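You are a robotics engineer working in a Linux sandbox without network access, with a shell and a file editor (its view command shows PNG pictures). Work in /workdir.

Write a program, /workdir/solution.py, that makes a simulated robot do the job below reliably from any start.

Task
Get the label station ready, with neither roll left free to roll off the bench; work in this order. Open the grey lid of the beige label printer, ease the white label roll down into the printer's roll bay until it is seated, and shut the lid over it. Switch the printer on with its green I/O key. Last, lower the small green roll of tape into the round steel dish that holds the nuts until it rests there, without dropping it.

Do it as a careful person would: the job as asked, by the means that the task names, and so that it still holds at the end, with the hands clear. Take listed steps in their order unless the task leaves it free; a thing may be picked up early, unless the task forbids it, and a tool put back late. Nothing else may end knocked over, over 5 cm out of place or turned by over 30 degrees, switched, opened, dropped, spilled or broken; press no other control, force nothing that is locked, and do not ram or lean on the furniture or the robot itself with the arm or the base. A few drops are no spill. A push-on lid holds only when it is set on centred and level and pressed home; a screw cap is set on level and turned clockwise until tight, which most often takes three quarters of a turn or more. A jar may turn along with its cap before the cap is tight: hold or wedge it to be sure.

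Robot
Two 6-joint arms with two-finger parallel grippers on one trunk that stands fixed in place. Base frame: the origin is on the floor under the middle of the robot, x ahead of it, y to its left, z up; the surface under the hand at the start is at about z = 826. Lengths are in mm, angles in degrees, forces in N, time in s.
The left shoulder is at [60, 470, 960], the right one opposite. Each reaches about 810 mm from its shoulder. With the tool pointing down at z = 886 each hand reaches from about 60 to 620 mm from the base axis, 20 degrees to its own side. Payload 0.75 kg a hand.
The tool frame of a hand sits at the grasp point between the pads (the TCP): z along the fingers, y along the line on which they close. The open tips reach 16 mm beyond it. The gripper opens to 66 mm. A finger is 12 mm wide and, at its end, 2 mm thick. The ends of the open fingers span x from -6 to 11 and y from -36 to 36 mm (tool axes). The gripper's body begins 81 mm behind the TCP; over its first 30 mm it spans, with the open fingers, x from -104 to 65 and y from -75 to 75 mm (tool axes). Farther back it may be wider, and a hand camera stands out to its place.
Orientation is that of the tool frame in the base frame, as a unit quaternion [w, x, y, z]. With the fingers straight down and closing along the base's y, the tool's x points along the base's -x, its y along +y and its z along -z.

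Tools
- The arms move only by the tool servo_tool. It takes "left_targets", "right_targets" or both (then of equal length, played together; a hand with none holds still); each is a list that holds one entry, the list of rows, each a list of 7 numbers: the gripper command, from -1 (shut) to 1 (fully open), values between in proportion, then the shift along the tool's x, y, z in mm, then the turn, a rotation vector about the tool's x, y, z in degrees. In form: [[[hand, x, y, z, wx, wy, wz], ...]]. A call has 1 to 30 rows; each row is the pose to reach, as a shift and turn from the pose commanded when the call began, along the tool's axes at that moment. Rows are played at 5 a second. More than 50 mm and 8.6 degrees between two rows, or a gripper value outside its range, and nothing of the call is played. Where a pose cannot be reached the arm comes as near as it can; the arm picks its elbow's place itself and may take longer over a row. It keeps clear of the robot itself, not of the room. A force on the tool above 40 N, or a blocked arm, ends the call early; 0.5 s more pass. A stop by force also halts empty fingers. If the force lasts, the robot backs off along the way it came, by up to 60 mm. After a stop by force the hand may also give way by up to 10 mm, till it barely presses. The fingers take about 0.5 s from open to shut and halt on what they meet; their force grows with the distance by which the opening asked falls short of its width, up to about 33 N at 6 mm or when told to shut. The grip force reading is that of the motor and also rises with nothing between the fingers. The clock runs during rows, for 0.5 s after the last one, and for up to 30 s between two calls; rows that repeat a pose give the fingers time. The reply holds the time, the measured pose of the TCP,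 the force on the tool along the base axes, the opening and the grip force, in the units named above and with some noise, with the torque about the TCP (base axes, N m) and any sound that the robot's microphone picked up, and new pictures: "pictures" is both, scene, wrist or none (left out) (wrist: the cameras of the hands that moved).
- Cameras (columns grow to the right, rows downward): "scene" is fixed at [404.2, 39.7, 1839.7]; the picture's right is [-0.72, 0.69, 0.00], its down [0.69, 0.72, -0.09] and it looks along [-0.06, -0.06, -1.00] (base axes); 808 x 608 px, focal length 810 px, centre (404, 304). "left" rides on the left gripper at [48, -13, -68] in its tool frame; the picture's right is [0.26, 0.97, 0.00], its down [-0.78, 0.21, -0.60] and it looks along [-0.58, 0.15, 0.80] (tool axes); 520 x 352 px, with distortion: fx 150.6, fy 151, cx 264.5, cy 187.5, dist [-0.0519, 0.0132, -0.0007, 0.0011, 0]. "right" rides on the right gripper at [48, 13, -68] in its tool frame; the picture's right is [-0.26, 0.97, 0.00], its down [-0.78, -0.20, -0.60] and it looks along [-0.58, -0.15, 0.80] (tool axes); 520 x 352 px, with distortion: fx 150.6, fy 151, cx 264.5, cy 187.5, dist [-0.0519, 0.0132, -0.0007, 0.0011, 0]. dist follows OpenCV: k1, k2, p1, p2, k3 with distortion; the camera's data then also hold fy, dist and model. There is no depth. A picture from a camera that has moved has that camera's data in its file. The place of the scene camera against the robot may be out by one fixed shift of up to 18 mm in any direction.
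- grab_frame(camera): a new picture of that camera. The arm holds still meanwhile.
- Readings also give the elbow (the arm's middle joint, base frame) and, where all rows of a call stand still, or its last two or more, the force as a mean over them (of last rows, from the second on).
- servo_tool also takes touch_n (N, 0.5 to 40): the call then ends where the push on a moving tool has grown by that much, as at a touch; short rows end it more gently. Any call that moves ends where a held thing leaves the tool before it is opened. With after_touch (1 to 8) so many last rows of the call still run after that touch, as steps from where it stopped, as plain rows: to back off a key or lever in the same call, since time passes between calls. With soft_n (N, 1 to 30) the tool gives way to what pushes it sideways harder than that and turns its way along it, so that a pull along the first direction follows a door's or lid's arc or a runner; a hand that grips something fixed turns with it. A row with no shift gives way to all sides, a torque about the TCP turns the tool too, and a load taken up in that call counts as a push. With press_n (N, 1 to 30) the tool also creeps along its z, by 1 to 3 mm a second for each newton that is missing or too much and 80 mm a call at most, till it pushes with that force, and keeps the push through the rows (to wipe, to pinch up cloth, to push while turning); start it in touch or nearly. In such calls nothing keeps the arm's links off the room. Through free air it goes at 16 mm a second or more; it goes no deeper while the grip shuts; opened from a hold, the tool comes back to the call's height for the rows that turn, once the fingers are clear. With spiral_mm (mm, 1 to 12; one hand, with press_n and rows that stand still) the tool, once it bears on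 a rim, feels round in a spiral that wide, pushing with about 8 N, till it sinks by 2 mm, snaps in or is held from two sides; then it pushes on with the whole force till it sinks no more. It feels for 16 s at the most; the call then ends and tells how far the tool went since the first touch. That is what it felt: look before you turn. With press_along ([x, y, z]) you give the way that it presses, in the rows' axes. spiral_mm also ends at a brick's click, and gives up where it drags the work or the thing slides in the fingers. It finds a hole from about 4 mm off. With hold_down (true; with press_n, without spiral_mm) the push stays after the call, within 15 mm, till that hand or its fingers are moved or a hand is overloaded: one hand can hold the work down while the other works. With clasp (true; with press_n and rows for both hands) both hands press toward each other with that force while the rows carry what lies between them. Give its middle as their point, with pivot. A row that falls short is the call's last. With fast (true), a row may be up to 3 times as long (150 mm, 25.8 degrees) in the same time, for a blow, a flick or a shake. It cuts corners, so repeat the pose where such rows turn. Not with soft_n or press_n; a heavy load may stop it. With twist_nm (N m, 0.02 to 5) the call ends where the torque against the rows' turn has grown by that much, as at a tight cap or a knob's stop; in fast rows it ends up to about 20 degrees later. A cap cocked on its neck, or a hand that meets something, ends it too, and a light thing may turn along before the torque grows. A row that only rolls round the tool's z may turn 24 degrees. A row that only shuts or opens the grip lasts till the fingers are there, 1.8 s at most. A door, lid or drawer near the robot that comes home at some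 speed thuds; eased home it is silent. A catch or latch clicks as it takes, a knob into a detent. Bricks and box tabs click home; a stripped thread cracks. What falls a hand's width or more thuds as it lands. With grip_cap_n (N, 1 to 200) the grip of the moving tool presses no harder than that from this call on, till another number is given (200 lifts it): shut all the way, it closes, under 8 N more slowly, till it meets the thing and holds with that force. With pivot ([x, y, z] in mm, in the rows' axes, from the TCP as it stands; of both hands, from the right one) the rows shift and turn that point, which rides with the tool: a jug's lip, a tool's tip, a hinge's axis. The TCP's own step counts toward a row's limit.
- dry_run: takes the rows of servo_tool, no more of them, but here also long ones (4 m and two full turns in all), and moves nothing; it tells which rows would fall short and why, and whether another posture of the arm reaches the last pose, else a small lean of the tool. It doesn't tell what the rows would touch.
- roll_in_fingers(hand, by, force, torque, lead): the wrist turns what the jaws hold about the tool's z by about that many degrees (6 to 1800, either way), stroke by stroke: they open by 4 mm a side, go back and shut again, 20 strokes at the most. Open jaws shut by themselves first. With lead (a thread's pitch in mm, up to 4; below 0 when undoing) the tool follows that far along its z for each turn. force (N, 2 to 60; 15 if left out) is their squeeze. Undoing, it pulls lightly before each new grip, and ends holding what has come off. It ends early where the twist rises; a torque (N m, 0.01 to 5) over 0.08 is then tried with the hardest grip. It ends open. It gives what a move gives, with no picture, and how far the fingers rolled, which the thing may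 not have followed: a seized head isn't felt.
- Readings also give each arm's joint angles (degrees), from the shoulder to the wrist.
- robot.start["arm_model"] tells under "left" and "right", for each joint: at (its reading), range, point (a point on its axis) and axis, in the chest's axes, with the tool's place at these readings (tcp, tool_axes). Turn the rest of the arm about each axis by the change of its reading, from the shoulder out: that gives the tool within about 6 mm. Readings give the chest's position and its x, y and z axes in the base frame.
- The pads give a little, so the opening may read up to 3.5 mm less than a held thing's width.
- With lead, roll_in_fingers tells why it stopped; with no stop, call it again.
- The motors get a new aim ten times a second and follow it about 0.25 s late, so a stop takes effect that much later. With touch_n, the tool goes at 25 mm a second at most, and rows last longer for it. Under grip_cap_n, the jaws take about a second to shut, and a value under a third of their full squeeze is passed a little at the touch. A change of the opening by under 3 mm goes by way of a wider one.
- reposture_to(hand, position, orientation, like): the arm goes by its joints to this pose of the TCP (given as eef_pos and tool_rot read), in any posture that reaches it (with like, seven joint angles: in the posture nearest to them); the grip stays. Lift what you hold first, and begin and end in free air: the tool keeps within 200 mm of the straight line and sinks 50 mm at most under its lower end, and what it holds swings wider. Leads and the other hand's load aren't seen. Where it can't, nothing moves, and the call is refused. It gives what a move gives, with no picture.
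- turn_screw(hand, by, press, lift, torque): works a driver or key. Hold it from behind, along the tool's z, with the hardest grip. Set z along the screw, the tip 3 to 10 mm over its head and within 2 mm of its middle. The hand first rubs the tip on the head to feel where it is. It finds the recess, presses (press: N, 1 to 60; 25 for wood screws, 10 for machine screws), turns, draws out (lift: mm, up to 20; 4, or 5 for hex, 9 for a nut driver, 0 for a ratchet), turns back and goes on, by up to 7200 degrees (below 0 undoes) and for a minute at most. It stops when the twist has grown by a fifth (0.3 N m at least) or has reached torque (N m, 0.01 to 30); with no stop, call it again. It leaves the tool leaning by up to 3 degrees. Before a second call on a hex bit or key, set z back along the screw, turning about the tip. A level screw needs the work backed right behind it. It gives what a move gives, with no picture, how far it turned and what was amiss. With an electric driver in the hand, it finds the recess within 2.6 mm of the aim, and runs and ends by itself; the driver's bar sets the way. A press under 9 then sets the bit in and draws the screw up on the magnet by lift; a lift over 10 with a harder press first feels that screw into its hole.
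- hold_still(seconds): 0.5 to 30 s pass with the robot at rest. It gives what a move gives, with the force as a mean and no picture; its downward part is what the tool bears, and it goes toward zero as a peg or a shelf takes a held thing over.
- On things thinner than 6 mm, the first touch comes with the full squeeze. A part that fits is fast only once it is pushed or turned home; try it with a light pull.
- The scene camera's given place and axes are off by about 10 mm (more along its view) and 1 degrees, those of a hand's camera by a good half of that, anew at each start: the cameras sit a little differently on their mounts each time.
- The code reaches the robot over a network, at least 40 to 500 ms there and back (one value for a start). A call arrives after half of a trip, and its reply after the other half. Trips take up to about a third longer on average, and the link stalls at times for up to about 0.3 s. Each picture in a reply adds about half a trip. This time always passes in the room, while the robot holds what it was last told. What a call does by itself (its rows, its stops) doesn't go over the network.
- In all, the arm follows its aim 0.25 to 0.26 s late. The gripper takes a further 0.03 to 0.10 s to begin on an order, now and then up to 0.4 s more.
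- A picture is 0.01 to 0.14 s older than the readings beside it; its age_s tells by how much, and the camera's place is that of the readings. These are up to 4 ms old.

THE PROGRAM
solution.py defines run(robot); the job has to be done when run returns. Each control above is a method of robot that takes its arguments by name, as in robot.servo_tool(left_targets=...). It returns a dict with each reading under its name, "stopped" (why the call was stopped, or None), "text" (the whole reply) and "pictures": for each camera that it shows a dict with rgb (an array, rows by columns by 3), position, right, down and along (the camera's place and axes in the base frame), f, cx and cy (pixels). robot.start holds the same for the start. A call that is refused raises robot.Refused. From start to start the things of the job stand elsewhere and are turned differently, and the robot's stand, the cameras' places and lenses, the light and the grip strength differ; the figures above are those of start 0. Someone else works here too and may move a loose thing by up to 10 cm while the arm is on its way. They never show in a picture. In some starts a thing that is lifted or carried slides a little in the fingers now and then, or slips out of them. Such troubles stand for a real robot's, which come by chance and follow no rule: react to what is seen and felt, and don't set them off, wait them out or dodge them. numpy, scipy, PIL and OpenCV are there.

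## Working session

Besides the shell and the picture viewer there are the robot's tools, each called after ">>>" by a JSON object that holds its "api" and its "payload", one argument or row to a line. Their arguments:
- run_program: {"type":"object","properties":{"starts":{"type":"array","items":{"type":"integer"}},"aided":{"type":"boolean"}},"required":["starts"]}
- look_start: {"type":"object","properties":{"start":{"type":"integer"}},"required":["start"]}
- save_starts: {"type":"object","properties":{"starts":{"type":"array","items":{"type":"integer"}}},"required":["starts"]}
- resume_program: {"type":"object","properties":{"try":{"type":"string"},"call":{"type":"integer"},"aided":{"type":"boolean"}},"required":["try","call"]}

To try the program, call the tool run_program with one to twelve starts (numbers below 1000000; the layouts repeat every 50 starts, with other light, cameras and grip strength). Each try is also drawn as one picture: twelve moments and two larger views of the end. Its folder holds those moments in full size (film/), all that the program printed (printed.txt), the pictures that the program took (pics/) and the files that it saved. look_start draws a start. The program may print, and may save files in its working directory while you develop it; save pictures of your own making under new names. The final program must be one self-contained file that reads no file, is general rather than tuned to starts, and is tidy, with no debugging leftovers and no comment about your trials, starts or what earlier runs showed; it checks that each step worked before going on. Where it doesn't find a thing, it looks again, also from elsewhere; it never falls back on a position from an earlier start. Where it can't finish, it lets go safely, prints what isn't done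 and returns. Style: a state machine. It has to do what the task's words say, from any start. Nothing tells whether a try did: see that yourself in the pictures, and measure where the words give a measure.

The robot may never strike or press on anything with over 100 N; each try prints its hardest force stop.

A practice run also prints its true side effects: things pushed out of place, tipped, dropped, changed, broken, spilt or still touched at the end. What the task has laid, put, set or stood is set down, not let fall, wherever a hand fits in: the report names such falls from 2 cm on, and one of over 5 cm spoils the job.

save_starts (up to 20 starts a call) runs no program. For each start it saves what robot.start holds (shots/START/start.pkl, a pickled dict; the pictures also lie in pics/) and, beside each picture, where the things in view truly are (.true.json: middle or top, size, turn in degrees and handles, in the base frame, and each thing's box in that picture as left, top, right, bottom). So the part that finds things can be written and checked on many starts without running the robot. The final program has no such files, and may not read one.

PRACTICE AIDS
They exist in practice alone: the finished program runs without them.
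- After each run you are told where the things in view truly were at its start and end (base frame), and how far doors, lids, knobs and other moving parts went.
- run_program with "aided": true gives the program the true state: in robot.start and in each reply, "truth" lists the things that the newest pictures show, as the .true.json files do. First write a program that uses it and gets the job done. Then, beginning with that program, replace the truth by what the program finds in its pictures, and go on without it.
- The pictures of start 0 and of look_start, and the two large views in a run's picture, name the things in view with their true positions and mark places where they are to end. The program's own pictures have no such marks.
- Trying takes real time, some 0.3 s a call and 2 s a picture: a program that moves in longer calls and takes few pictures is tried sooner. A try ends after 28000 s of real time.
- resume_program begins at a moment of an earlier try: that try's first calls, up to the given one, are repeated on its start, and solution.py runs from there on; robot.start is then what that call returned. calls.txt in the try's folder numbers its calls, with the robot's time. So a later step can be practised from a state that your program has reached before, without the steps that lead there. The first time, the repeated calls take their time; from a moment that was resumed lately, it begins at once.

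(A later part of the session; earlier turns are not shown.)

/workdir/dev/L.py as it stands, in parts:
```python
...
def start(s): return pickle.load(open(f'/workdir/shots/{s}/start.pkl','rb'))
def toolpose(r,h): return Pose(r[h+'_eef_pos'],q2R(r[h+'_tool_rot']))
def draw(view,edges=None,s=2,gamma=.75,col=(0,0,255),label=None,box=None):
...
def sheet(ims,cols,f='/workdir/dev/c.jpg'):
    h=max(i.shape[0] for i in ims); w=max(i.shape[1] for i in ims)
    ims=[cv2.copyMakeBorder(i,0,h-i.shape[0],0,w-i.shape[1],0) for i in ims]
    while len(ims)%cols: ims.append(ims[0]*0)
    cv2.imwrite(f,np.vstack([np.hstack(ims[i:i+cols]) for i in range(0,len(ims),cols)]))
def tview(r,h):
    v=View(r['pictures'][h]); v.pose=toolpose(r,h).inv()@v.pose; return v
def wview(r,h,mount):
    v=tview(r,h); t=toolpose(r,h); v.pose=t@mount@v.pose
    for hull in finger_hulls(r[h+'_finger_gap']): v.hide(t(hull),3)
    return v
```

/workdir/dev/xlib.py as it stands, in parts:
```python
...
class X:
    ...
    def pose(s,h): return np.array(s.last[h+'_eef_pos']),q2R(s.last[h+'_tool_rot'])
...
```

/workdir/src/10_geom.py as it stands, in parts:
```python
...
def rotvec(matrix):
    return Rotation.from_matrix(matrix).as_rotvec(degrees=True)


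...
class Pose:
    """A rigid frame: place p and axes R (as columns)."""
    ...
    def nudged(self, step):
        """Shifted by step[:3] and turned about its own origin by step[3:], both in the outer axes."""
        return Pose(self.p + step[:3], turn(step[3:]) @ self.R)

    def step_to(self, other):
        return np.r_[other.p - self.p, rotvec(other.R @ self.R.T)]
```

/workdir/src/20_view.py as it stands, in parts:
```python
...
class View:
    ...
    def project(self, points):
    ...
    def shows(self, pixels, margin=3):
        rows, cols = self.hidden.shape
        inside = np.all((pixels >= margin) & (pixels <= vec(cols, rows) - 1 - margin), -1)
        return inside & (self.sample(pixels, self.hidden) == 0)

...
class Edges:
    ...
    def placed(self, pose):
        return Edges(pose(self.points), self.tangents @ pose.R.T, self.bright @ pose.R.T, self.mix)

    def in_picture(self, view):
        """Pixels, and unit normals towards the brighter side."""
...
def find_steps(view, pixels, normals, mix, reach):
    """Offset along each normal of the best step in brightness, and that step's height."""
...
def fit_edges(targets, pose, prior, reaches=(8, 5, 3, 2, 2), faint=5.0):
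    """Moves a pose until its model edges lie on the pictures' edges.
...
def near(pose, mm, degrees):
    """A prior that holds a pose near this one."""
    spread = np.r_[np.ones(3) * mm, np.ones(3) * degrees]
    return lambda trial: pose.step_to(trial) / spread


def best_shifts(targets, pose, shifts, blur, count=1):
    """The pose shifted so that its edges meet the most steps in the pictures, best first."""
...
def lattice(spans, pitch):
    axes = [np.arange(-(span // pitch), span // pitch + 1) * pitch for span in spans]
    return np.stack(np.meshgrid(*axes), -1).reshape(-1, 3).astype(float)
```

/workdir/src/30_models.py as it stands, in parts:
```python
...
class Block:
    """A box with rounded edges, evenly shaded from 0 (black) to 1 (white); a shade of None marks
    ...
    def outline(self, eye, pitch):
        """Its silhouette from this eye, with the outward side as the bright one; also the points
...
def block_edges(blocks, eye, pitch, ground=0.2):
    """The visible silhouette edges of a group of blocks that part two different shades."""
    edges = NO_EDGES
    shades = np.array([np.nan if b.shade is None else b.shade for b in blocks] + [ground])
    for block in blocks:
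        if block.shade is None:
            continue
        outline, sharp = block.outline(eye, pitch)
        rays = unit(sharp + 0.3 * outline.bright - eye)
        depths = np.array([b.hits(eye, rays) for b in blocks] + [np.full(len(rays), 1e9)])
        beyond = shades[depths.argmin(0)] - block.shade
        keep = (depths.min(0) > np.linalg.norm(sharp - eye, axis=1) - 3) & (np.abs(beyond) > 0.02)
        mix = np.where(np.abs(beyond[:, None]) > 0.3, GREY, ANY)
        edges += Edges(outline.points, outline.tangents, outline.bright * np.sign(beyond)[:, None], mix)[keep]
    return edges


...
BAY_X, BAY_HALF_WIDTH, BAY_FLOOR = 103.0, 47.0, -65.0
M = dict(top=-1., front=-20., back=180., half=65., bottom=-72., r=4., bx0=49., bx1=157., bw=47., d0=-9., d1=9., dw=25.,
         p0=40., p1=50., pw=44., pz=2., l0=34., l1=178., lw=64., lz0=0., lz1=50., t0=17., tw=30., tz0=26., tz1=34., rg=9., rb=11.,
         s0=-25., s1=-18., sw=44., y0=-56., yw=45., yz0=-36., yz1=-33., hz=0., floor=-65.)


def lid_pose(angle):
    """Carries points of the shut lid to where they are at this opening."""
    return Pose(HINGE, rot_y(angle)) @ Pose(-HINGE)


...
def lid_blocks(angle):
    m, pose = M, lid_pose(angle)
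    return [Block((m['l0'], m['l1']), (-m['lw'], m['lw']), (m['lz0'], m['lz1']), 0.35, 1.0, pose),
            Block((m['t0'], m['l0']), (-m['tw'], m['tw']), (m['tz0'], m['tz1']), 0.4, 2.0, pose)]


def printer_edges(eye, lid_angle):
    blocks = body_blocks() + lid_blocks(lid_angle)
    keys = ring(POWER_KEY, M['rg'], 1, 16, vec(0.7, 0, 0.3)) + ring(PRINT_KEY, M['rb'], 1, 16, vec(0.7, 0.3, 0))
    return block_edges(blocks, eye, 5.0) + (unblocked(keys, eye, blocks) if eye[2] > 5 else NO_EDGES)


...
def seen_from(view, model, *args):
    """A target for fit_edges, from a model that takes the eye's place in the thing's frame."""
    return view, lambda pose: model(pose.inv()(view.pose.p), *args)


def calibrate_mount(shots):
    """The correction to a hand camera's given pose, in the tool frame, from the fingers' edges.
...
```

View /workdir/start0/pics/000_scene.png

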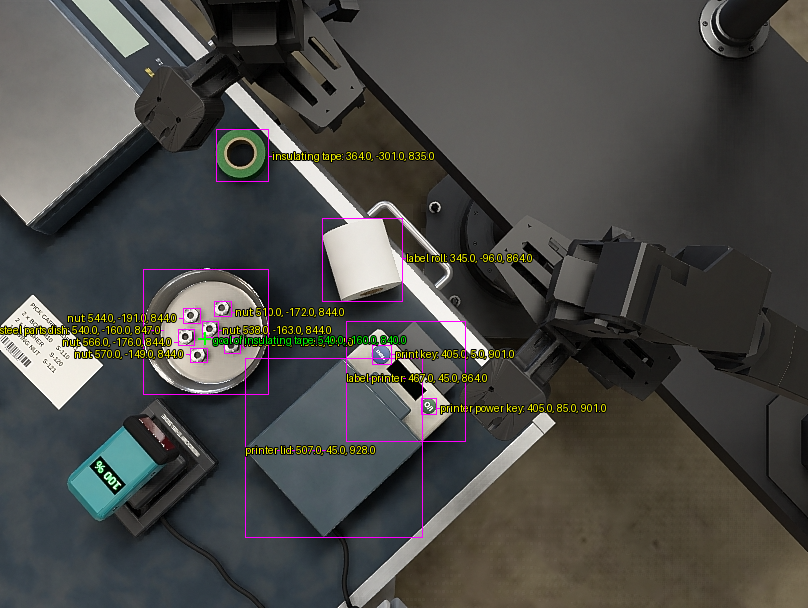

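```bash
cd /workdir; cat shots/0/pics/000_scene.true.json | head -c 5000; echo; cat dev/e2.py dev/e3.py dev/e4.py; for d in runs/00[2-5]*; do echo $d; ls $d/pics | tr '\n' ' '; echo; done
```

```text
{"time_s": 0.0, "things": [{"name": "printer lid", "centre": [507.0, 45.0, 928.0], "handles": [[427.0, 45.0, 933.0]], "moves": "turns", "axis": [0.0, 1.0, 0.0], "pivot": [585.0, 45.0, 903.0], "now": -0.0, "shut_open": [0.0, 105.0], "box": [245, 358, 422, 537]}, {"name": "label roll", "centre": [345.0, -96.0, 864.0], "size": [80.0, 76.0, 76.0], "yaw": -116.0, "tilt": 0, "foot_top_z": [826.0, 902.0], "box": [322, 218, 402, 301]}, {"name": "printer power key", "centre": [405.0, 85.0, 901.0], "handles": [[405.0, 85.0, 903.0]], "moves": "slides", "axis": [0.0, 0.0, -1.0], "now": -0.0, "shut_open": [0.0, 2.0], "box": [421, 398, 436, 414]}, {"name": "insulating tape", "centre": [364.0, -301.0, 835.0], "size": [62.0, 62.0, 19.0], "yaw": 36.0, "tilt": 0, "foot_top_z": [826.0, 845.0], "box": [216, 129, 268, 181]}, {"name": "parts dish", "top": [540.0, -160.0, 840.0], "size": [94.0, 94.0], "yaw": -90.0}, {"name": "print key", "centre": [405.0, 5.0, 901.0], "handles": [[405.0, 5.0, 903.0]], "moves": "slides", "axis": [0.0, 0.0, -1.0], "now": -0.0, "shut_open": [0.0, 2.0], "box": [372, 345, 391, 364]}, {"name": "label printer", "centre": [467.0, 45.0, 864.0], "size": [130.0, 236.0, 77.0], "yaw": -90.0, "tilt": 0, "foot_top_z": [826.0, 903.0], "box": [346, 321, 465, 441]}, {"name": "nut", "centre": [510.0, -172.0, 844.0], "size": [19.0, 16.0, 8.0], "yaw": 25.0, "tilt": 0, "foot_top_z": [840.0, 848.0], "box": [214, 301, 231, 316]}, {"name": "nut", "centre": [538.0, -163.0, 844.0], "size": [19.0, 16.0, 8.0], "yaw": 2.0, "tilt": 0, "foot_top_z": [840.0, 848.0], "box": [202, 321, 218, 337]},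 {"name": "nut", "centre": [532.0, -130.0, 844.0], "size": [19.0, 16.0, 8.0], "yaw": -21.0, "tilt": 0, "foot_top_z": [840.0, 848.0], "box": [224, 337, 240, 353]}, {"name": "nut", "centre": [544.0, -191.0, 844.0], "size": [19.0, 16.0, 8.0], "yaw": -90.0, "tilt": 0, "foot_top_z": [840.0, 848.0], "box": [183, 308, 200, 323]}, {"name": "steel parts dish", "centre": [540.0, -160.0, 847.0], "size": [150.0, 146.0, 42.0], "yaw": -90.0, "tilt": 0, "foot_top_z": [826.0, 868.0], "box": [143, 269, 268, 394]}, {"name": "nut", "centre": [566.0, -176.0, 844.0], "size": [19.0, 16.0, 8.0], "yaw": -67.0, "tilt": 0, "foot_top_z": [840.0, 848.0], "box": [178, 329, 194, 345]}, {"name": "nut", "centre": [570.0, -149.0, 844.0], "size": [19.0, 16.0, 8.0], "yaw": -44.0, "tilt": 0, "foot_top_z": [840.0, 848.0], "box": [190, 348, 207, 362]}]}
def run(robot):
    x=X(robot)
    t=x.T['label roll']; c=np.array(t['centre']); yaw=(t['yaw']+90)%180-90
    x.go('left',[280,330,1150],ori(),tag='park')
    Q=ori(yaw)
    x.go('right',c+[0,0,130],Q,tag='above',pictures='wrist')
    print(ik('right',*x.pose('right')))
    x.go('right',c+[0,0,55],Q,tag='above')
    x.fix('right',c+[0,0,55],Q,pictures='wrist')
    print(robot.dry_run(right_targets=[[[1,0,0,10,0,0,0]]])['text'])
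    for i in range(4):
        x.go('right',x.cmd['right'][0]+[0,0,-8],step=4,tag='down',pictures='wrist' if i==3 else None)
    x.go('right',x.cmd['right'][0],g=-1,tag='shut',pictures='wrist')
    x.go('right',x.cmd['right'][0]+[0,0,40],step=4,tag='lift',pictures='wrist')
    print(x.T['label roll'])
    for i in range(3):
        x.last=robot.hold_still(seconds=3); x.show('right','hold')
    x.grab('right');print(x.T['label roll'])
    x.save()
def run(robot):
    x=X(robot); L='left'
    H=np.array(x.T['printer lid']['pivot'])
    x.go('right',[280,-380,1150],ori(),tag='park')
    def at(th,u=-153,v=16):
        Q=ori(-30,80-th*.15); return tcp(H+ry(th)@[u,0,v],Q),Q
    p,Q=at(0,-200,80); x.go(L,p,Q,g=-1,tag='pre')
    p,Q=at(0,-190); x.go(L,p,Q,tag='pre'); x.fix(L,p,Q,1,pictures='wrist')
    x.go(L,x.cmd[L][0]+[37,0,0],step=8,tag='in',pictures='wrist')
    off=x.cmd[L][0]-at(0)[0]
    for ths in ([2,4,6,8],[10,12,15],[20,25,30],[35,40,45]):
        x.path(L,[(at(t)[0]+off,at(t)[1],-1) for t in ths],step=8,tag='arc',pictures='wrist'); print(x.T['printer lid']['now'])
    x.path(L,[(at(t)[0]+off,at(t)[1],-1) for t in (40,35,30)],step=8,tag='back',pictures='wrist'); print(x.T['printer lid']['now'])
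    for ths in (range(35,61,5),(65,70),(75,80),(85,90),(95,100)):
        x.path(L,[(at(t)[0]+off,at(t)[1],-1) for t in ths],step=8,tag='arc',pictures='wrist'); print(x.T['printer lid']['now'])
    Q=ori(-30,40)
    x.go(L,H+[-130,20,110],Q,g=1,tag='look',pictures='both'); print(x.T['printer lid'],x.T.get("printer's roll bay"))
    x.go(L,H+[-100,20,50],ori(-30,20),g=1,tag='look',pictures='wrist')
    x.go(L,H+[-100,40,50],ori(-80,25),g=1,tag='look',pictures='wrist')
    x.go(L,[280,330,1150],ori(),tag='park',pictures='scene')
    x.save()
def run(robot):
    x=X(robot); R='right'
    x.go('left',[280,330,1150],ori(),tag='park')
    for cap,depth,pitch in ((200,50,0),(14,36,0),(7,32,0),(200,36,25)):
        x.grab('scene'); t=x.T['label roll']; c=np.array(t['centre']); yaw=(t['yaw']+90)%180-90; print(cap,depth,t)
        Q=ori(yaw,pitch)
        p=tcp(c+[0,0,40],Q)
        x.go(R,p+[0,0,30],Q,g=1,tag='above',grip_cap_n=200)
        x.go(R,p,Q,tag='above'); x.fix(R,p,Q,1)
        x.go(R,x.cmd[R][0]+[0,0,-depth],step=4,tag='down')
        x.path(R,[(*x.cmd[R],-1)]*5,tag='shut',grip_cap_n=cap)
        x.go(R,x.cmd[R][0]+[0,0,depth-28],step=3,tag='lift')
        for i in range(8):
            r=x.go(R,x.cmd[R][0]+[0,0,3],step=3,tag='lift')
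            if r['right_finger_gap']<50: break
        x.grab('right'); print(x.T['label roll'])
        if r['right_finger_gap']>50: x.go(R,x.cmd[R][0]+[0,0,-24],step=3,tag='setdown')
        x.go(R,x.cmd[R][0]+[0,0,60],g=1,tag='away')
    x.save()
runs/002_start0
000_left.json 000_left.png 000_right.json 000_right.png 000_scene.json 000_scene.png 002_left.json 002_left.png 002_scene.json 002_scene.png 005_left.json 005_left.png 006_left.json 006_left.png 007_left.json 007_left.png 007_scene.json 007_scene.png 011_left.json 011_left.png 011_scene.json 011_scene.png 
runs/003_start0
000_left.json 000_left.png 000_right.json 000_right.png 000_scene.json 000_scene.png 002_right.json 002_right.png 006_right.json 006_right.png 011_right.json 011_right.png 013_right.json 013_right.png 014_right.json 014_right.png 020_right.json 020_right.png 
runs/004_start0
000_left.json 000_left.png 000_right.json 000_right.png 000_scene.json 000_scene.png 005_left.json 005_left.png 006_left.json 006_left.png 007_left.json 007_left.png 009_left.json 009_left.png 010_left.json 010_left.png 011_left.json 011_left.png 013_left.json 013_left.png 014_left.json 014_left.png 015_left.json 015_left.png 017_left.json 017_left.png 018_left.json 018_left.png 019_left.json 019_left.png 020_left.json 020_left.png 020_scene.json 020_scene.png 021_left.json 021_left.png 022_left.json 022_left.png 023_scene.json 023_scene.png 
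runs/005_start11
000_left.json 000_left.png 000_right.json 000_right.png 000_scene.json 000_scene.png 002_scene.json 002_scene.png 013_right.json 013_right.png 015_scene.json 015_scene.png 029_right.json 029_right.png 031_scene.json 031_scene.png 049_right.json 049_right.png 051_scene.json 051_scene.png 063_right.json 063_right.png 
```

```bash
cd /workdir; cat > dev/pr1.py <<'EOF'
exec(open('/workdir/dev/L.py').read())
ims=[]
for run,h in (('002_start0','left'),('004_start0','left')):
    log=pickle.load(open(f'runs/{run}/log.pkl','rb'))
    r0=start(0)
    mount,share=calibrate_mount([(tview(r0,h),r0[h+'_finger_gap'])])
    print(run,mount.p,rotvec(mount.R),share)
    for i,(tag,r) in enumerate(log):
        if h in r.get('pictures',{}):
            t=toolpose(r,h); lid=[k['now'] for k in r.get('truth',[]) if k['name']=='printer lid']
            print(i,tag,t.p,t.R[:,2],r[h+'_finger_gap'],lid)
            v=wview(r,h,mount)
            if run[2]=='2' or tag in('look','pre'):
                P=Pose([405,45,903]); 
                e=printer_edges(P.inv()(v.pose.p),lid[0] if lid else 0).placed(P)
                ims.append(draw(v,e,s=1.5,label=f'{run} {i}'))
sheet(ims,2)
EOF
python dev/pr1.py
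```

```text
002_start0 [-1.25 -1.9  -4.77] [-0.33 -0.26  0.19] 0.8597560975609756
1 above [ 378.6   51.1 1061.2] [ 0. -0. -1.] 66.2 [-0.0]
4 near [350.7  60.  965.8] [-0.01  0.01 -1.  ] 66.2 [-0.0]
5 near [348.2  56.9 947.3] [ 0.49  0.01 -0.87] 66.2 [-0.0]
6 near [348.8  55.3 949.3] [ 0.54 -0.45 -0.71] 0.0 [-0.0]
9 side [440.1 185.5 942.4] [-0.01 -0.35 -0.94] 66.0 [-0.0]
004_start0 [-1.25 -1.9  -4.77] [-0.33 -0.26  0.19] 0.8597560975609756
3 fix [383.9  51.8 922.5] [ 0.85 -0.49 -0.17] 0.0 [-0.0]
4 in [416.5  56.8 918.8] [ 0.85 -0.49 -0.18] 0.0 [-0.0]
5 arc [418.   55.4 919.3] [ 0.85 -0.49 -0.22] 0.0 [-0.0]
6 arc [422.7  55.  933.4] [ 0.84 -0.49 -0.24] 0.0 [0.2]
7 arc [442.4  52.1 972. ] [ 0.83 -0.49 -0.28] 0.0 [16.9]
8 arc [ 468.4   49.1 1011.5] [ 0.82 -0.48 -0.3 ] 0.0 [34.2]
9 back [449.1  53.6 998.5] [ 0.84 -0.49 -0.24] 0.0 [28.4]
10 arc [ 505.6   53.4 1044.9] [ 0.82 -0.48 -0.32] 0.0 [51.0]
11 arc [ 530.2   53.2 1056.3] [ 0.81 -0.48 -0.34] 0.0 [61.4]
12 arc [ 556.7   54.3 1062.9] [ 0.8  -0.48 -0.37] 0.0 [71.9]
13 arc [ 582.3   52.7 1066.1] [ 0.79 -0.47 -0.38] 0.0 [81.8]
14 arc [ 608.8   52.1 1066. ] [ 0.79 -0.47 -0.4 ] 0.0 [92.0]
15 look [ 455.    64.8 1002.4] [ 0.55 -0.31 -0.78] 65.9 [100.8]
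16 look [480.2  66.9 959.2] [ 0.3  -0.18 -0.94] 65.9 [100.8]
17 look [482.   85.9 939.7] [ 0.05 -0.41 -0.91] 65.9 [100.8]
```

View /workdir/dev/c.jpg

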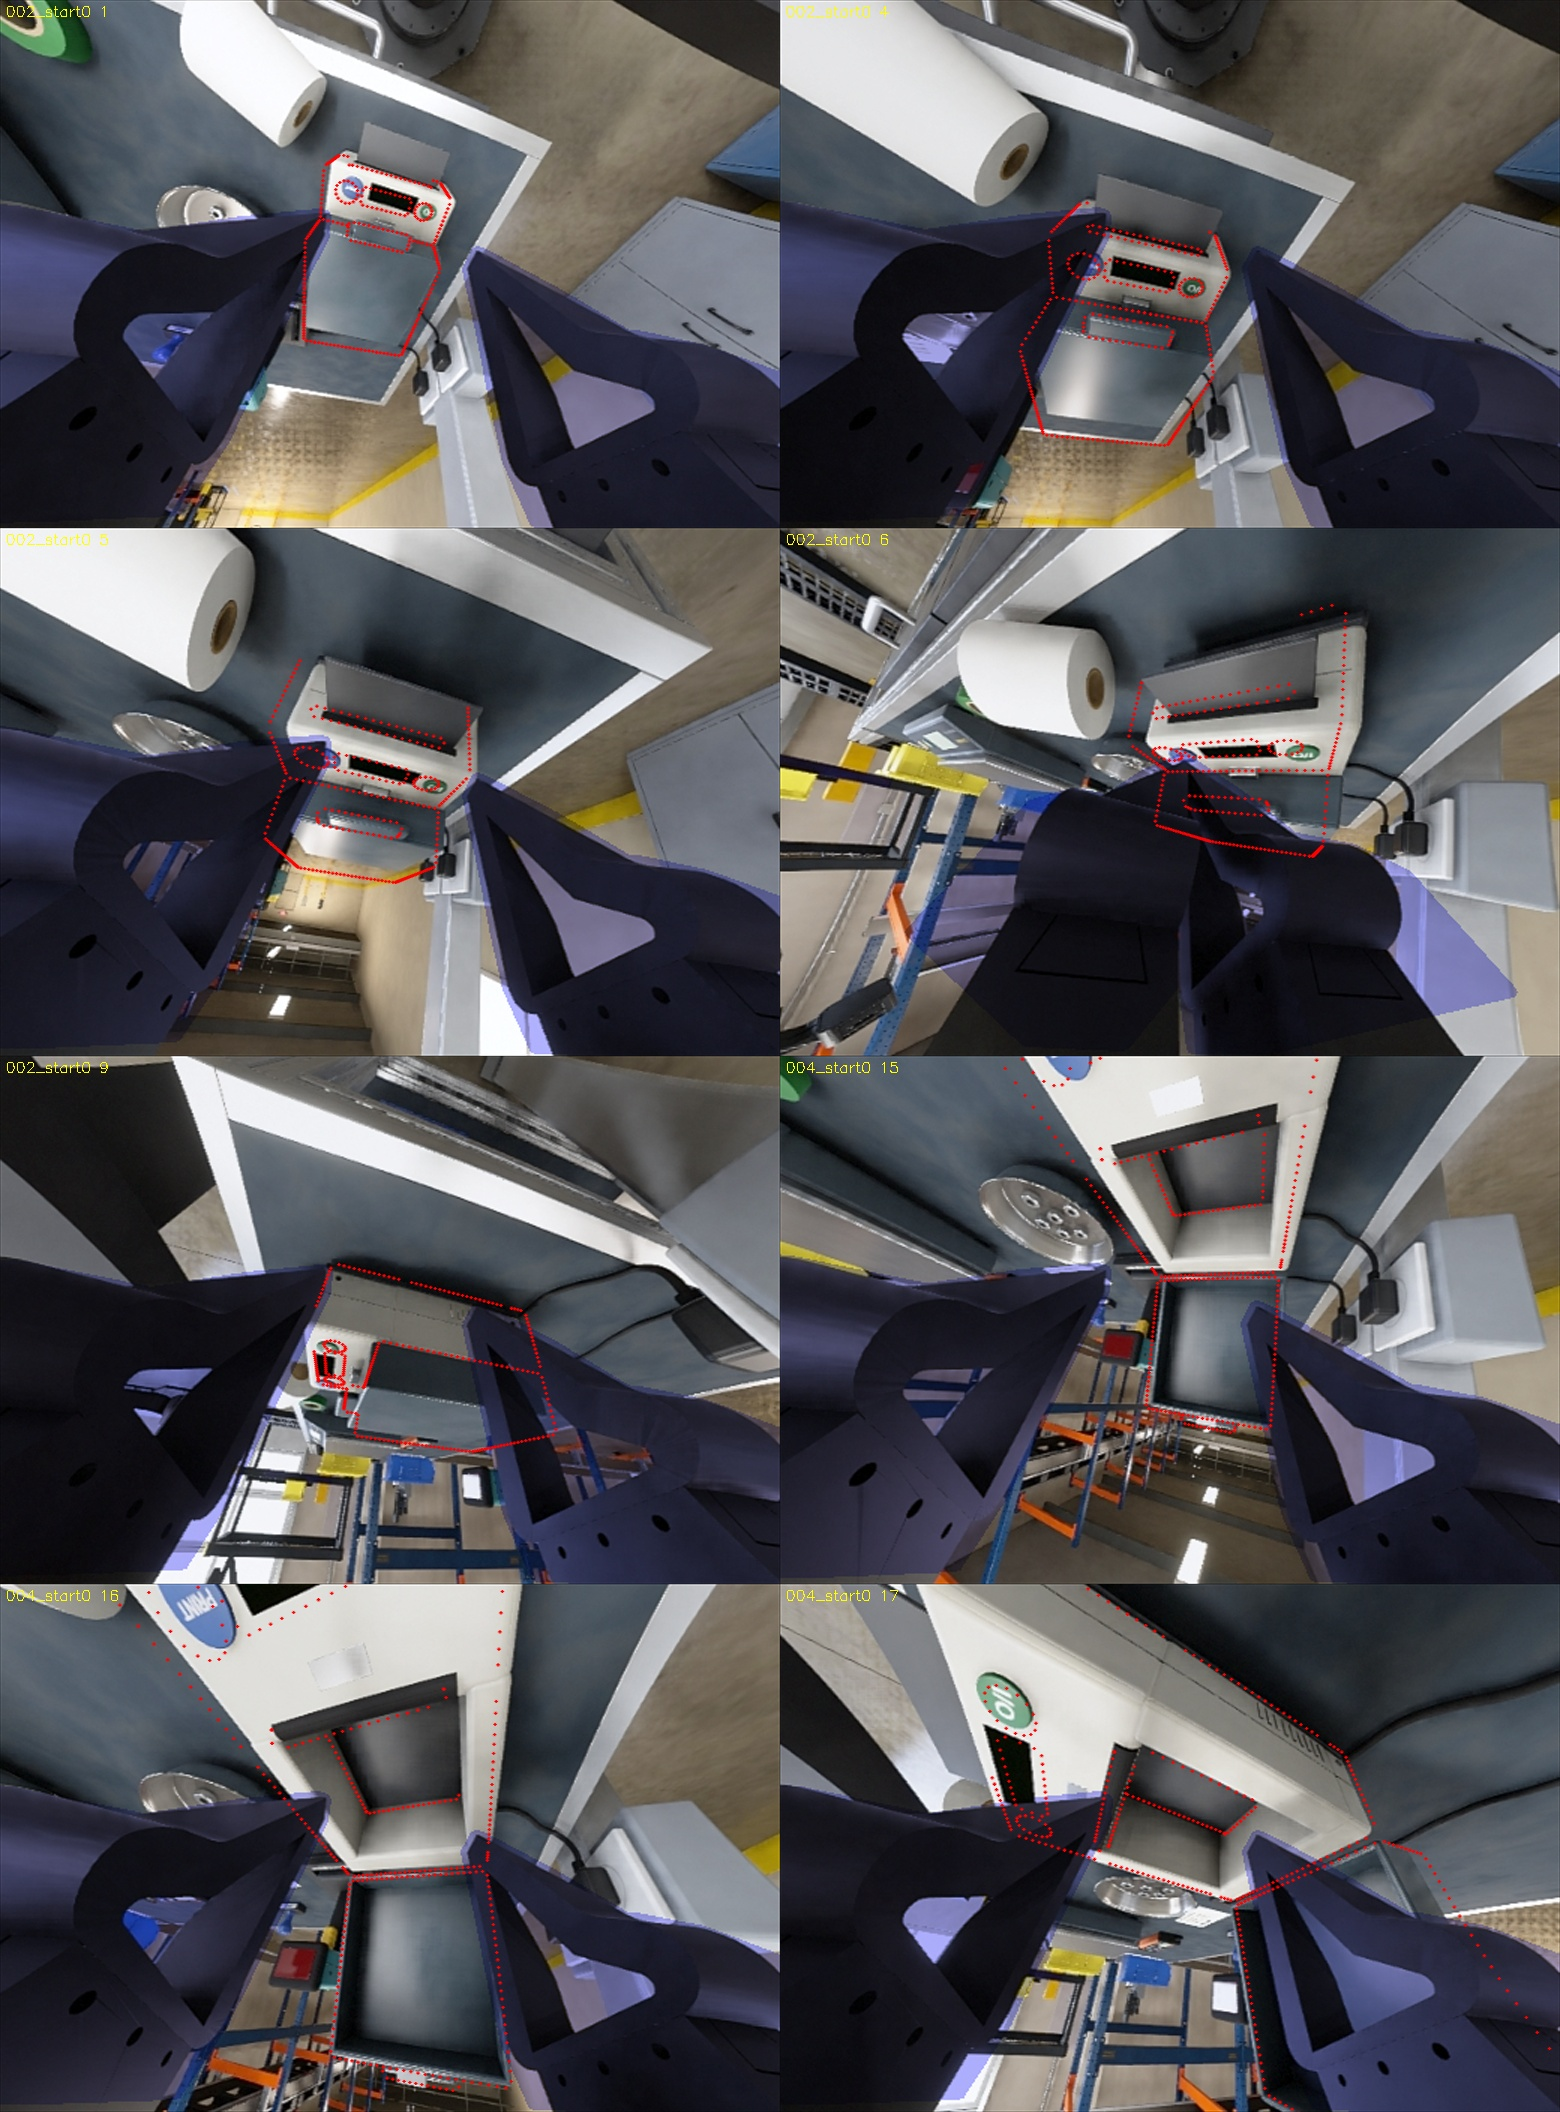

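```bash
cd /workdir; cat > dev/pr2.py <<'EOF'
exec(open('/workdir/dev/L.py').read())
from scipy.spatial import cKDTree
V=[]
r0=start(0); h='left'
mount,share=calibrate_mount([(tview(r0,h),r0[h+'_finger_gap'])])
for run,idx in (('002_start0',(1,4,5,6,9)),('004_start0',(3,15,16,17))):
    log=pickle.load(open(f'runs/{run}/log.pkl','rb'))
    for i in idx:
        tag,r=log[i]; lid=[k['now'] for k in r.get('truth',[]) if k['name']=='printer lid'][0]
        V.append(dict(v=wview(r,h,mount),lid=lid,name=f'{run[:3]} {i}',tool=toolpose(r,h)))
P0=Pose([405,45,903])
for d in V:
    tg=[seen_from(d['v'],printer_edges,d['lid'])]
    fits=[fit_edges(tg,p,near(P0,15,4)) for p in best_shifts(tg,P0,lattice((16,16,16),2),2.5,4)]
    d['P'],f,t=max(fits,key=lambda f:f[1]); print(d['name'],P0.step_to(d['P']),f,t)
free=[k for k in M if k not in('half','hz','back','floor','y0','yw','yz0','yz1')]
M0=dict(M)
for it in range(8):
    A=[];b=[]
    for n,d in enumerate(V):
        v=d['v']; eye=d['P'].inv()(v.pose.p); e=printer_edges(eye,d['lid']); px,nr=e.placed(d['P']).in_picture(v); s=v.shows(px); e=e[s]; px=px[s]; nr=nr[s]
        off,ht=find_steps(v,px,nr,e.mix,max(5-it,2)); w=np.clip((ht-5)/15,0,1)/(1+(off/max(2.5-it*.4,.7))**2)
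        J=np.zeros((len(px),len(free)+6*len(V)))
        for j,k in enumerate(free):
            M[k]+=.01; e2=printer_edges(eye,d['lid']); M[k]-=.01
            dd,ii=cKDTree(e2.points).query(e.points); J[:,j]=np.sum((v.project(d['P'](e2.points[ii]))-px)*nr,1)/.01*(dd<.03)
        for j in range(6): J[:,len(free)+6*n+j]=np.sum((v.project(d['P'].nudged(.01*np.eye(6)[j])(e.points))-px)*nr,1)/.01
        A.append(J*w[:,None]); b.append(off*w)
    A=np.vstack(A); b=np.concatenate(b)
    reg=np.r_[np.ones(len(free))*.3,np.ones(6*len(V))*.01]
    x=np.linalg.solve(A.T@A+np.diag(reg**2),A.T@b)
    for j,k in enumerate(free): M[k]+=x[j]
    for n,d in enumerate(V): d['P']=d['P'].nudged(x[len(free)+6*n:][:6])
print({k:round(float(v),1) for k,v in M.items()})
sd=np.sqrt(np.diag(np.linalg.inv(A.T@A+np.diag(reg**2)*.01)))*.5
print({k:round(float(v),1) for k,v in zip(free,sd)})
ims=[]
for d in V:
    tg=[seen_from(d['v'],printer_edges,d['lid'])]
    d['P'],f,t=fit_edges(tg,d['P'],near(P0,15,4),(2,2))
    E=P0@d['P'].inv()   # read frame -> true frame
    print(d['name'],f,t,'tool true-read',d['tool'].step_to(E@d['tool']))
    ims.append(draw(d['v'],printer_edges(d['P'].inv()(d['v'].pose.p),d['lid']).placed(d['P']),s=2.2,label=d['name'],box=(130,30,400,340)))
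sheet(ims,3)
EOF
python dev/pr2.py
```

```text
002 1 [-1.73  5.82 -5.08  0.74  4.33 -2.92] 201 252
002 4 [-0.78  3.91 -3.3  -0.27  0.14 -3.32] 174 242
002 5 [12.14 11.39 -8.92  3.29  0.45  1.51] 169 261
002 6 [10.82  8.78 -1.27  1.48  2.21 -0.3 ] 96 157
002 9 [-9.55 -9.48 -1.08 -3.8  -0.67  0.12] 155 207
004 3 [24.82 -1.87  5.37  0.58  7.86  1.77] 83 132
004 15 [ 2.17  8.85 -4.56  0.37 -0.18 -0.41] 225 250
004 16 [-1.    6.77 -1.87 -0.49  0.36 -1.3 ] 211 240
004 17 [-1.97  2.45  0.98 -1.68  0.49 -1.42] 191 254
{'top': -0.4, 'front': -19.2, 'back': 180.0, 'half': 65.0, 'bottom': -68.0, 'r': 5.4, 'bx0': 51.1, 'bx1': 157.7, 'bw': 47.5, 'd0': -10.0, 'd1': 6.9, 'dw': 25.4, 'p0': 40.0, 'p1': 49.7, 'pw': 43.9, 'pz': 0.6, 'l0': 33.3, 'l1': 182.2, 'lw': 63.8, 'lz0': 1.0, 'lz1': 48.8, 't0': 13.0, 'tw': 29.1, 'tz0': 31.3, 'tz1': 35.2, 'rg': 9.1, 'rb': 11.0, 's0': -22.0, 's1': -16.0, 'sw': 45.8, 'y0': -56.0, 'yw': 45.0, 'yz0': -36.0, 'yz1': -33.0, 'hz': 0.0, 'floor': -65.0}
{'top': 0.1, 'front': 0.1, 'bottom': 0.3, 'r': 0.3, 'bx0': 0.2, 'bx1': 0.2, 'bw': 0.2, 'd0': 0.1, 'd1': 0.1, 'dw': 0.2, 'p0': 0.2, 'p1': 0.2, 'pw': 0.2, 'pz': 0.4, 'l0': 0.2, 'l1': 0.4, 'lw': 0.1, 'lz0': 0.2, 'lz1': 0.3, 't0': 0.3, 'tw': 0.2, 'tz0': 0.3, 'tz1': 0.3, 'rg': 0.1, 'rb': 0.1, 's0': 0.2, 's1': 0.2, 'sw': 0.3}
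002 1 222 269 tool true-read [-13.79  -6.49  -1.84  -0.22  -6.05   3.12]
002 4 205 240 tool true-read [ 0.64 -5.94 -0.15  0.36 -1.    2.61]
002 5 177 258 tool true-read [-7.58 -3.3   4.4  -3.57 -1.12 -2.27]
002 6 125 158 tool true-read [-9.56 -6.91 -0.62 -1.68 -1.71 -0.34]
002 9 153 207 tool true-read [ 2.15 -0.39  5.26  3.24 -1.08  1.7 ]
004 3 96 124 tool true-read [-16.1   -3.48  -7.24  -0.62  -4.    -1.76]
004 15 217 237 tool true-read [-3.31 -6.91  3.32 -0.87 -0.37  0.5 ]
004 16 198 228 tool true-read [-0.72 -4.91  1.85 -0.05 -0.9   1.48]
004 17 213 243 tool true-read [ 0.43 -1.88 -0.88  0.81 -0.65  1.77]
```

View /workdir/dev/c.jpg

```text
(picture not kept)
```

```bash
cd /workdir; python - <<'EOF'
import re
s=open('src/30_models.py').read()
s=s.replace("""    return [Block((m['l0'], m['l1']), (-m['lw'], m['lw']), (m['lz0'], m['lz1']), 0.35, 1.0, pose),
            Block((m['t0'], m['l0']), (-m['tw'], m['tw']), (m['tz0'], m['tz1']), 0.4, 2.0, pose)]""","""    return [Block((m['l0'], m['l1']), (-m['lw'], m['lw']), (m['lz0'], m['lz1']), 0.2, m['lr'], pose),
            Block((m['t0'], m['l0']), (-m['tw'], m['tw']), (m['tz0'], m['tz1']), 0.2, 2.0, pose)]""")
s=s.replace("hz=0., floor=-65.)","hz=0., floor=-65., lr=1.)")
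s=s.replace("(np.abs(beyond) > 0.02)","(np.abs(beyond) > 0.3)")
open('src/30_models.py','w').write(s)
s=open('dev/pr2.py').read()
s=s.replace("'yz0','yz1')]","'yz0','yz1','t0','tw','tz0','tz1','lz1','l1','lr')]").replace("(3,15,16,17)","(15,16,17)")
s=s.replace("""    ims.append(draw(d['v'],printer_edges(d['P'].inv()(d['v'].pose.p),d['lid']).placed(d['P']),s=2.2,label=d['name'],box=(130,30,400,340)))
sheet(ims,3)""","""    eye=d['P'].inv()(d['v'].pose.p); lo=NO_EDGES
    for b in lid_blocks(d['lid']): lo=lo+b.outline(eye,5)[0]
    if d['name'][2]=='2': ims.append(draw(d['v'],[printer_edges(eye,d['lid']).placed(d['P']),lo.placed(d['P'])],s=3.6,label=d['name'],box=(170,60,400,310)))
sheet(ims[1:],2)""")
open('dev/pr2.py','w').write(s)
EOF
python dev/pr2.py
```

```text
002 1 [-3.12  5.41 -1.72 -0.19  0.21 -2.81] 142 154
002 4 [ 2.49  4.98 -8.2   1.35 -0.17 -1.77] 118 133
002 5 [ 3.66  8.47 -3.25  1.33  1.9  -2.25] 105 142
002 6 [10.88  8.82 -1.3   1.44  2.2  -0.32] 89 141
002 9 [-13.21 -20.96 -11.95   1.43   2.66  -3.14] 127 159
004 15 [ 2.53  8.84 -3.3   0.74  0.24 -0.54] 132 139
004 16 [-1.37  6.81 -1.9  -0.51  0.27 -1.35] 122 138
004 17 [-2.06  2.6   0.78 -1.74  0.41 -1.58] 141 188
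{'top': -0.8, 'front': -20.3, 'back': 180.0, 'half': 65.0, 'bottom': -68.9, 'r': 6.4, 'bx0': 51.1, 'bx1': 156.6, 'bw': 46.6, 'd0': -10.1, 'd1': 6.7, 'dw': 25.0, 'p0': 39.9, 'p1': 49.6, 'pw': 43.6, 'pz': -0.2, 'l0': 32.1, 'l1': 178.0, 'lw': 65.6, 'lz0': 0.3, 'lz1': 50.0, 't0': 17.0, 'tw': 30.0, 'tz0': 26.0, 'tz1': 34.0, 'rg': 9.2, 'rb': 10.9, 's0': -20.9, 's1': -16.0, 'sw': 45.4, 'y0': -56.0, 'yw': 45.0, 'yz0': -36.0, 'yz1': -33.0, 'hz': 0.0, 'floor': -65.0, 'lr': 1.0}
{'top': 0.1, 'front': 0.2, 'bottom': 0.4, 'r': 0.3, 'bx0': 0.2, 'bx1': 0.3, 'bw': 0.2, 'd0': 0.1, 'd1': 0.1, 'dw': 0.2, 'p0': 0.2, 'p1': 0.2, 'pw': 0.3, 'pz': 0.5, 'l0': 0.3, 'lw': 1.2, 'lz0': 0.3, 'rg': 0.1, 'rb': 0.1, 's0': 0.3, 's1': 0.2, 'sw': 16.7}
002 1 149 151 tool true-read [ 1.46 -7.57 -0.77  0.31 -0.77  3.  ]
002 4 105 113 tool true-read [-0.25 -5.56 -0.58  0.16 -1.36  2.36]
002 5 133 141 tool true-read [-3.02 -7.4   0.93 -1.73 -1.08  0.95]
002 6 133 148 tool true-read [-8.04 -7.58  0.61 -1.45 -0.23 -0.1 ]
002 9 121 156 tool true-read [ 0.05 16.75  2.42 -2.62 -2.73  3.38]
004 15 144 160 tool true-read [-3.17 -7.69  2.1  -0.6  -0.4   0.71]
004 16 140 158 tool true-read [-0.84 -5.76  1.12  0.51 -0.83  1.59]
004 17 184 196 tool true-read [ 0.59 -2.55 -1.28  1.13 -0.41  1.62]
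```

View /workdir/dev/c.jpg

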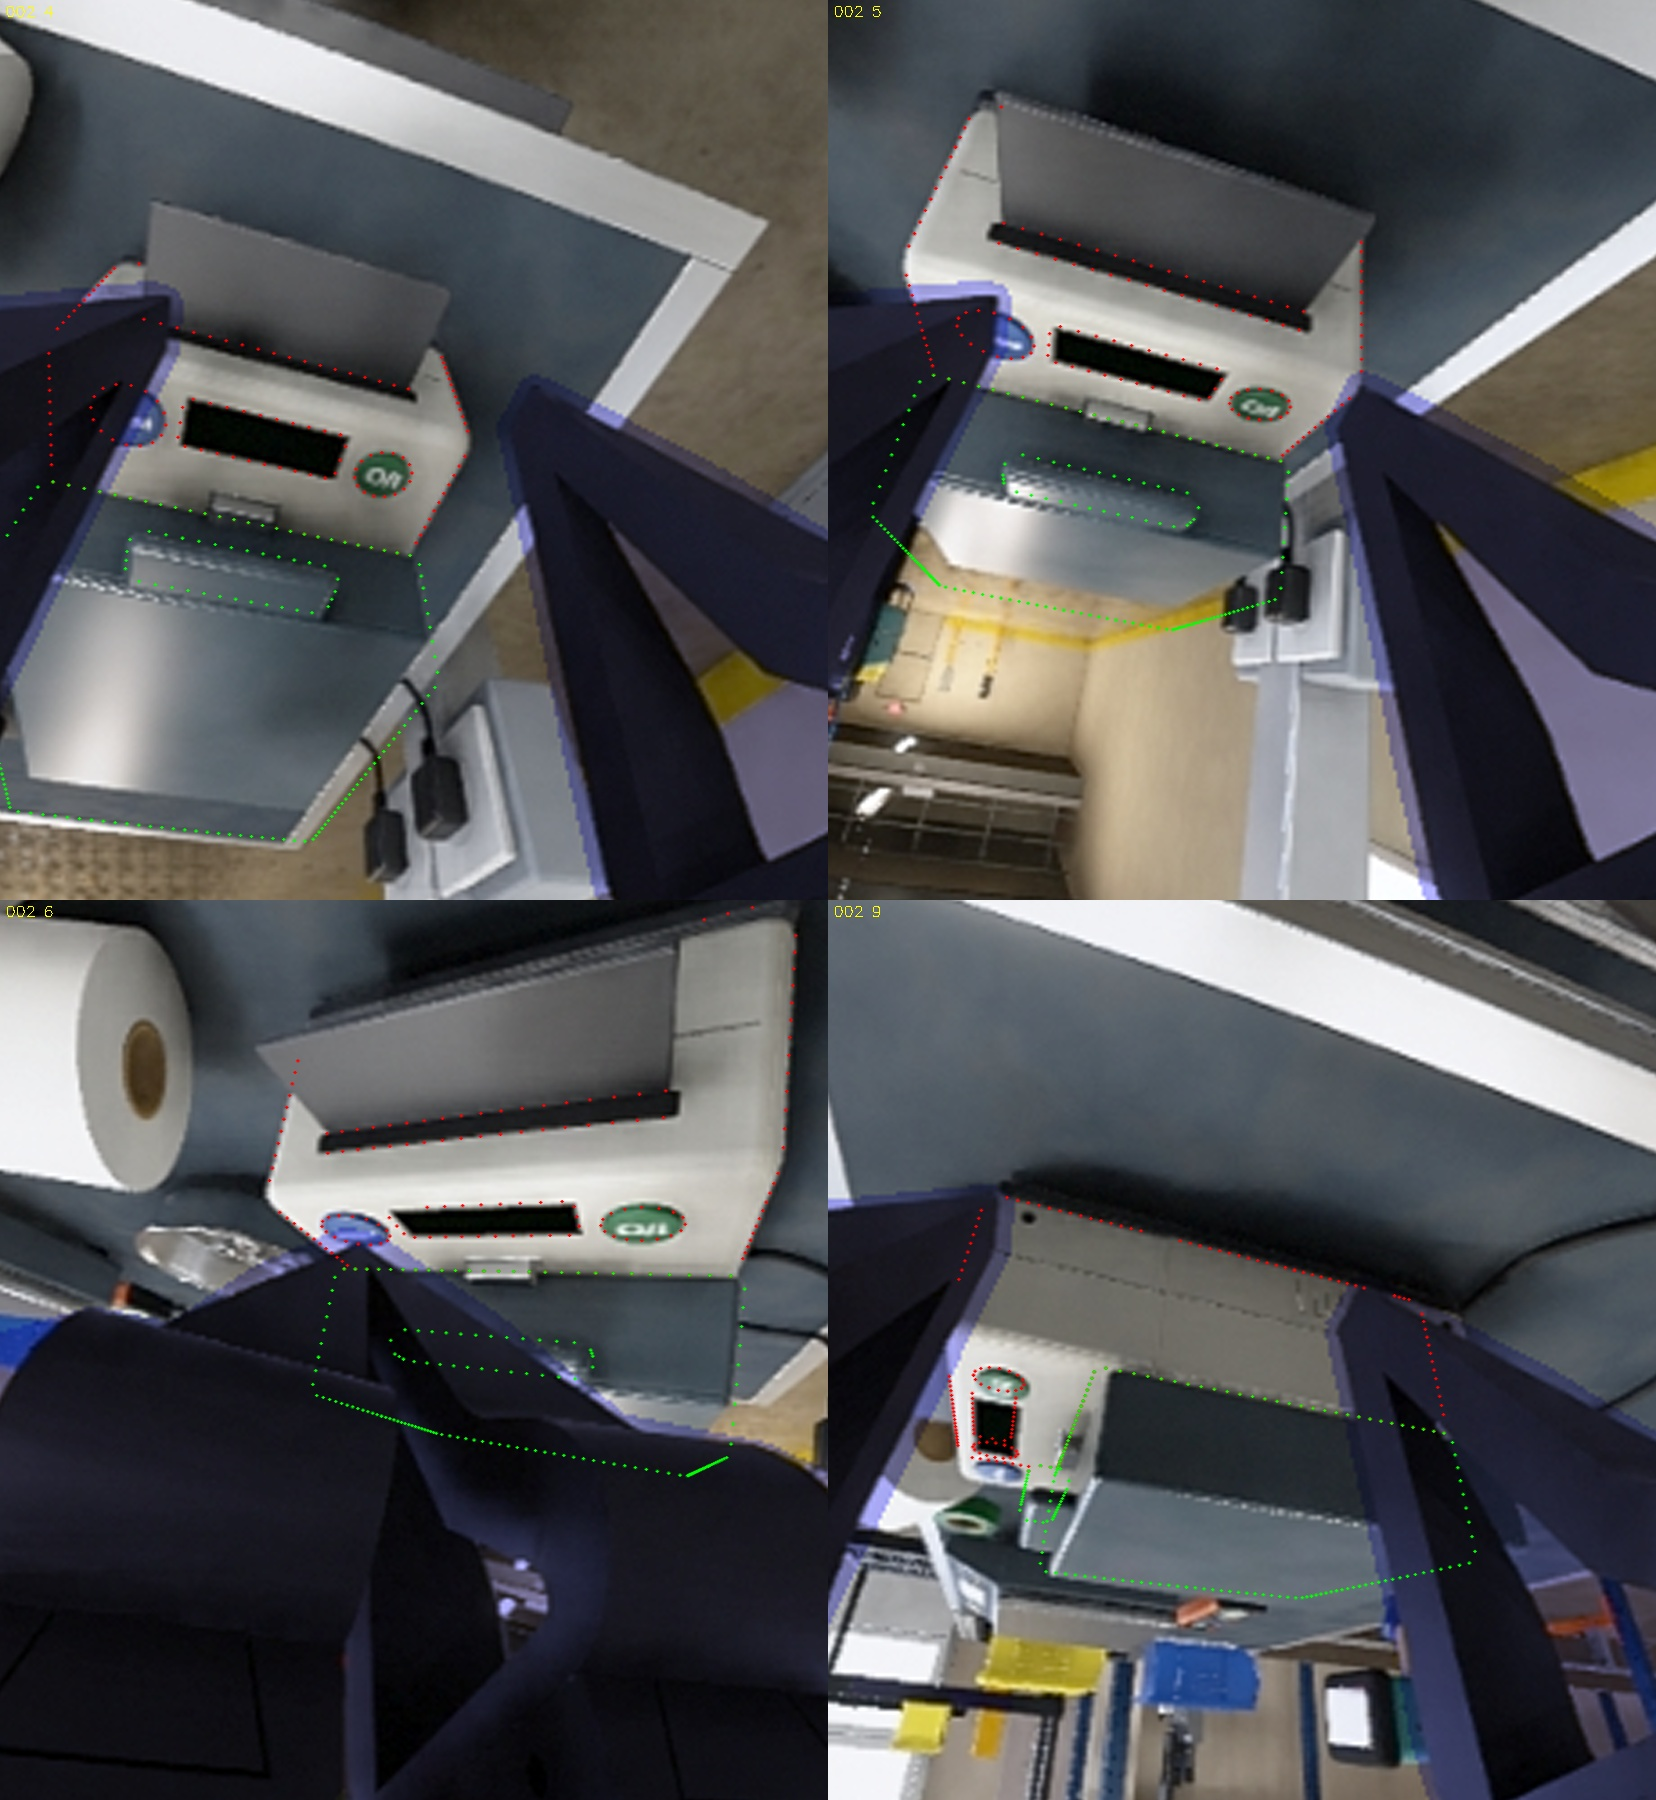

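```bash
cd /workdir; python - <<'EOF'
s=open('src/30_models.py').read()
a=s.index("M = dict("); b=s.index("def lid_pose")
s=s[:a]+"""M = dict(top=-.8, front=-20.3, back=180., half=65., bottom=-69., r=6., bx0=51., bx1=156.6, bw=46.7, d0=-10., d1=6.8, dw=25.,
         p0=40., p1=49.6, pw=43.7, pz=0., l0=32., l1=180., lw=65., lz0=0., lz1=42., t0=15., tw=30., tz0=27., tz1=33., rg=9.1, rb=11.,
         s0=-21., s1=-16., sw=45., y0=-56., yw=45., yz0=-28., yz1=-23., hz=0., floor=-65., lr=1.)


"""+s[b:]
open('src/30_models.py','w').write(s)
s=open('dev/pr2.py').read()
s=s.replace("best_shifts(tg,P0,lattice((16,16,16),2),2.5,4)]","best_shifts(tg,P0,lattice((10,10,8),2),2,8)]").replace("for it in range(8):","for it in range(3,8):")
open('dev/pr2.py','w').write(s)
EOF
python dev/pr2.py
```

```text
002 1 [-3.38  5.46  0.23 -0.31  0.56 -2.99] 126 135
002 4 [-1.93  2.99 -0.47 -0.11  0.84 -2.32] 91 99
002 5 [ 2.11  7.86 -2.2   1.63  0.66 -1.05] 134 143
002 6 [ 7.89  8.79 -0.93  1.53  0.04  0.23] 158 171
002 9 [-6.92 -2.37  2.76 -1.92  1.32 -1.83] 127 149
004 15 [ 2.33  9.21 -2.13  0.65  0.35 -0.67] 143 159
004 16 [-0.51  7.2   0.01 -0.37  0.81 -1.57] 141 157
004 17 [-1.91  3.95  2.7  -1.07  0.51 -1.65] 178 191
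{'top': -1.0, 'front': -19.7, 'back': 180.0, 'half': 65.0, 'bottom': -68.7, 'r': 5.7, 'bx0': 51.2, 'bx1': 156.8, 'bw': 46.9, 'd0': -10.1, 'd1': 6.8, 'dw': 25.3, 'p0': 40.1, 'p1': 49.7, 'pw': 43.7, 'pz': 0.0, 'l0': 32.1, 'l1': 180.0, 'lw': 64.2, 'lz0': 0.5, 'lz1': 42.0, 't0': 15.0, 'tw': 30.0, 'tz0': 27.0, 'tz1': 33.0, 'rg': 9.1, 'rb': 11.0, 's0': -21.8, 's1': -16.5, 'sw': 45.9, 'y0': -56.0, 'yw': 45.0, 'yz0': -28.0, 'yz1': -23.0, 'hz': 0.0, 'floor': -65.0, 'lr': 1.0}
{'top': 0.1, 'front': 0.2, 'bottom': 0.3, 'r': 0.3, 'bx0': 0.2, 'bx1': 0.2, 'bw': 0.2, 'd0': 0.1, 'd1': 0.1, 'dw': 0.2, 'p0': 0.2, 'p1': 0.2, 'pw': 0.3, 'pz': 0.5, 'l0': 0.4, 'lw': 0.9, 'lz0': 0.3, 'rg': 0.1, 'rb': 0.1, 's0': 0.3, 's1': 0.2, 'sw': 0.2}
002 1 124 135 tool true-read [-0.4  -6.91 -0.87  0.09 -1.37  2.96]
002 4 105 113 tool true-read [-0.25 -5.01 -1.    0.02 -1.58  2.2 ]
002 5 114 122 tool true-read [-4.03 -7.29 -0.02 -1.81 -1.93  0.91]
002 6 151 167 tool true-read [-8.97 -6.78 -0.74 -1.71 -1.25 -0.44]
002 9 122 148 tool true-read [ 0.19  2.16  4.45  2.33 -1.84  2.27]
004 15 143 160 tool true-read [-2.98 -7.28  2.23 -0.75 -0.35  0.65]
004 16 141 158 tool true-read [-0.67 -5.34  1.14  0.26 -0.82  1.54]
004 17 173 192 tool true-read [ 0.55 -2.2  -1.54  0.94 -0.55  1.61]
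```

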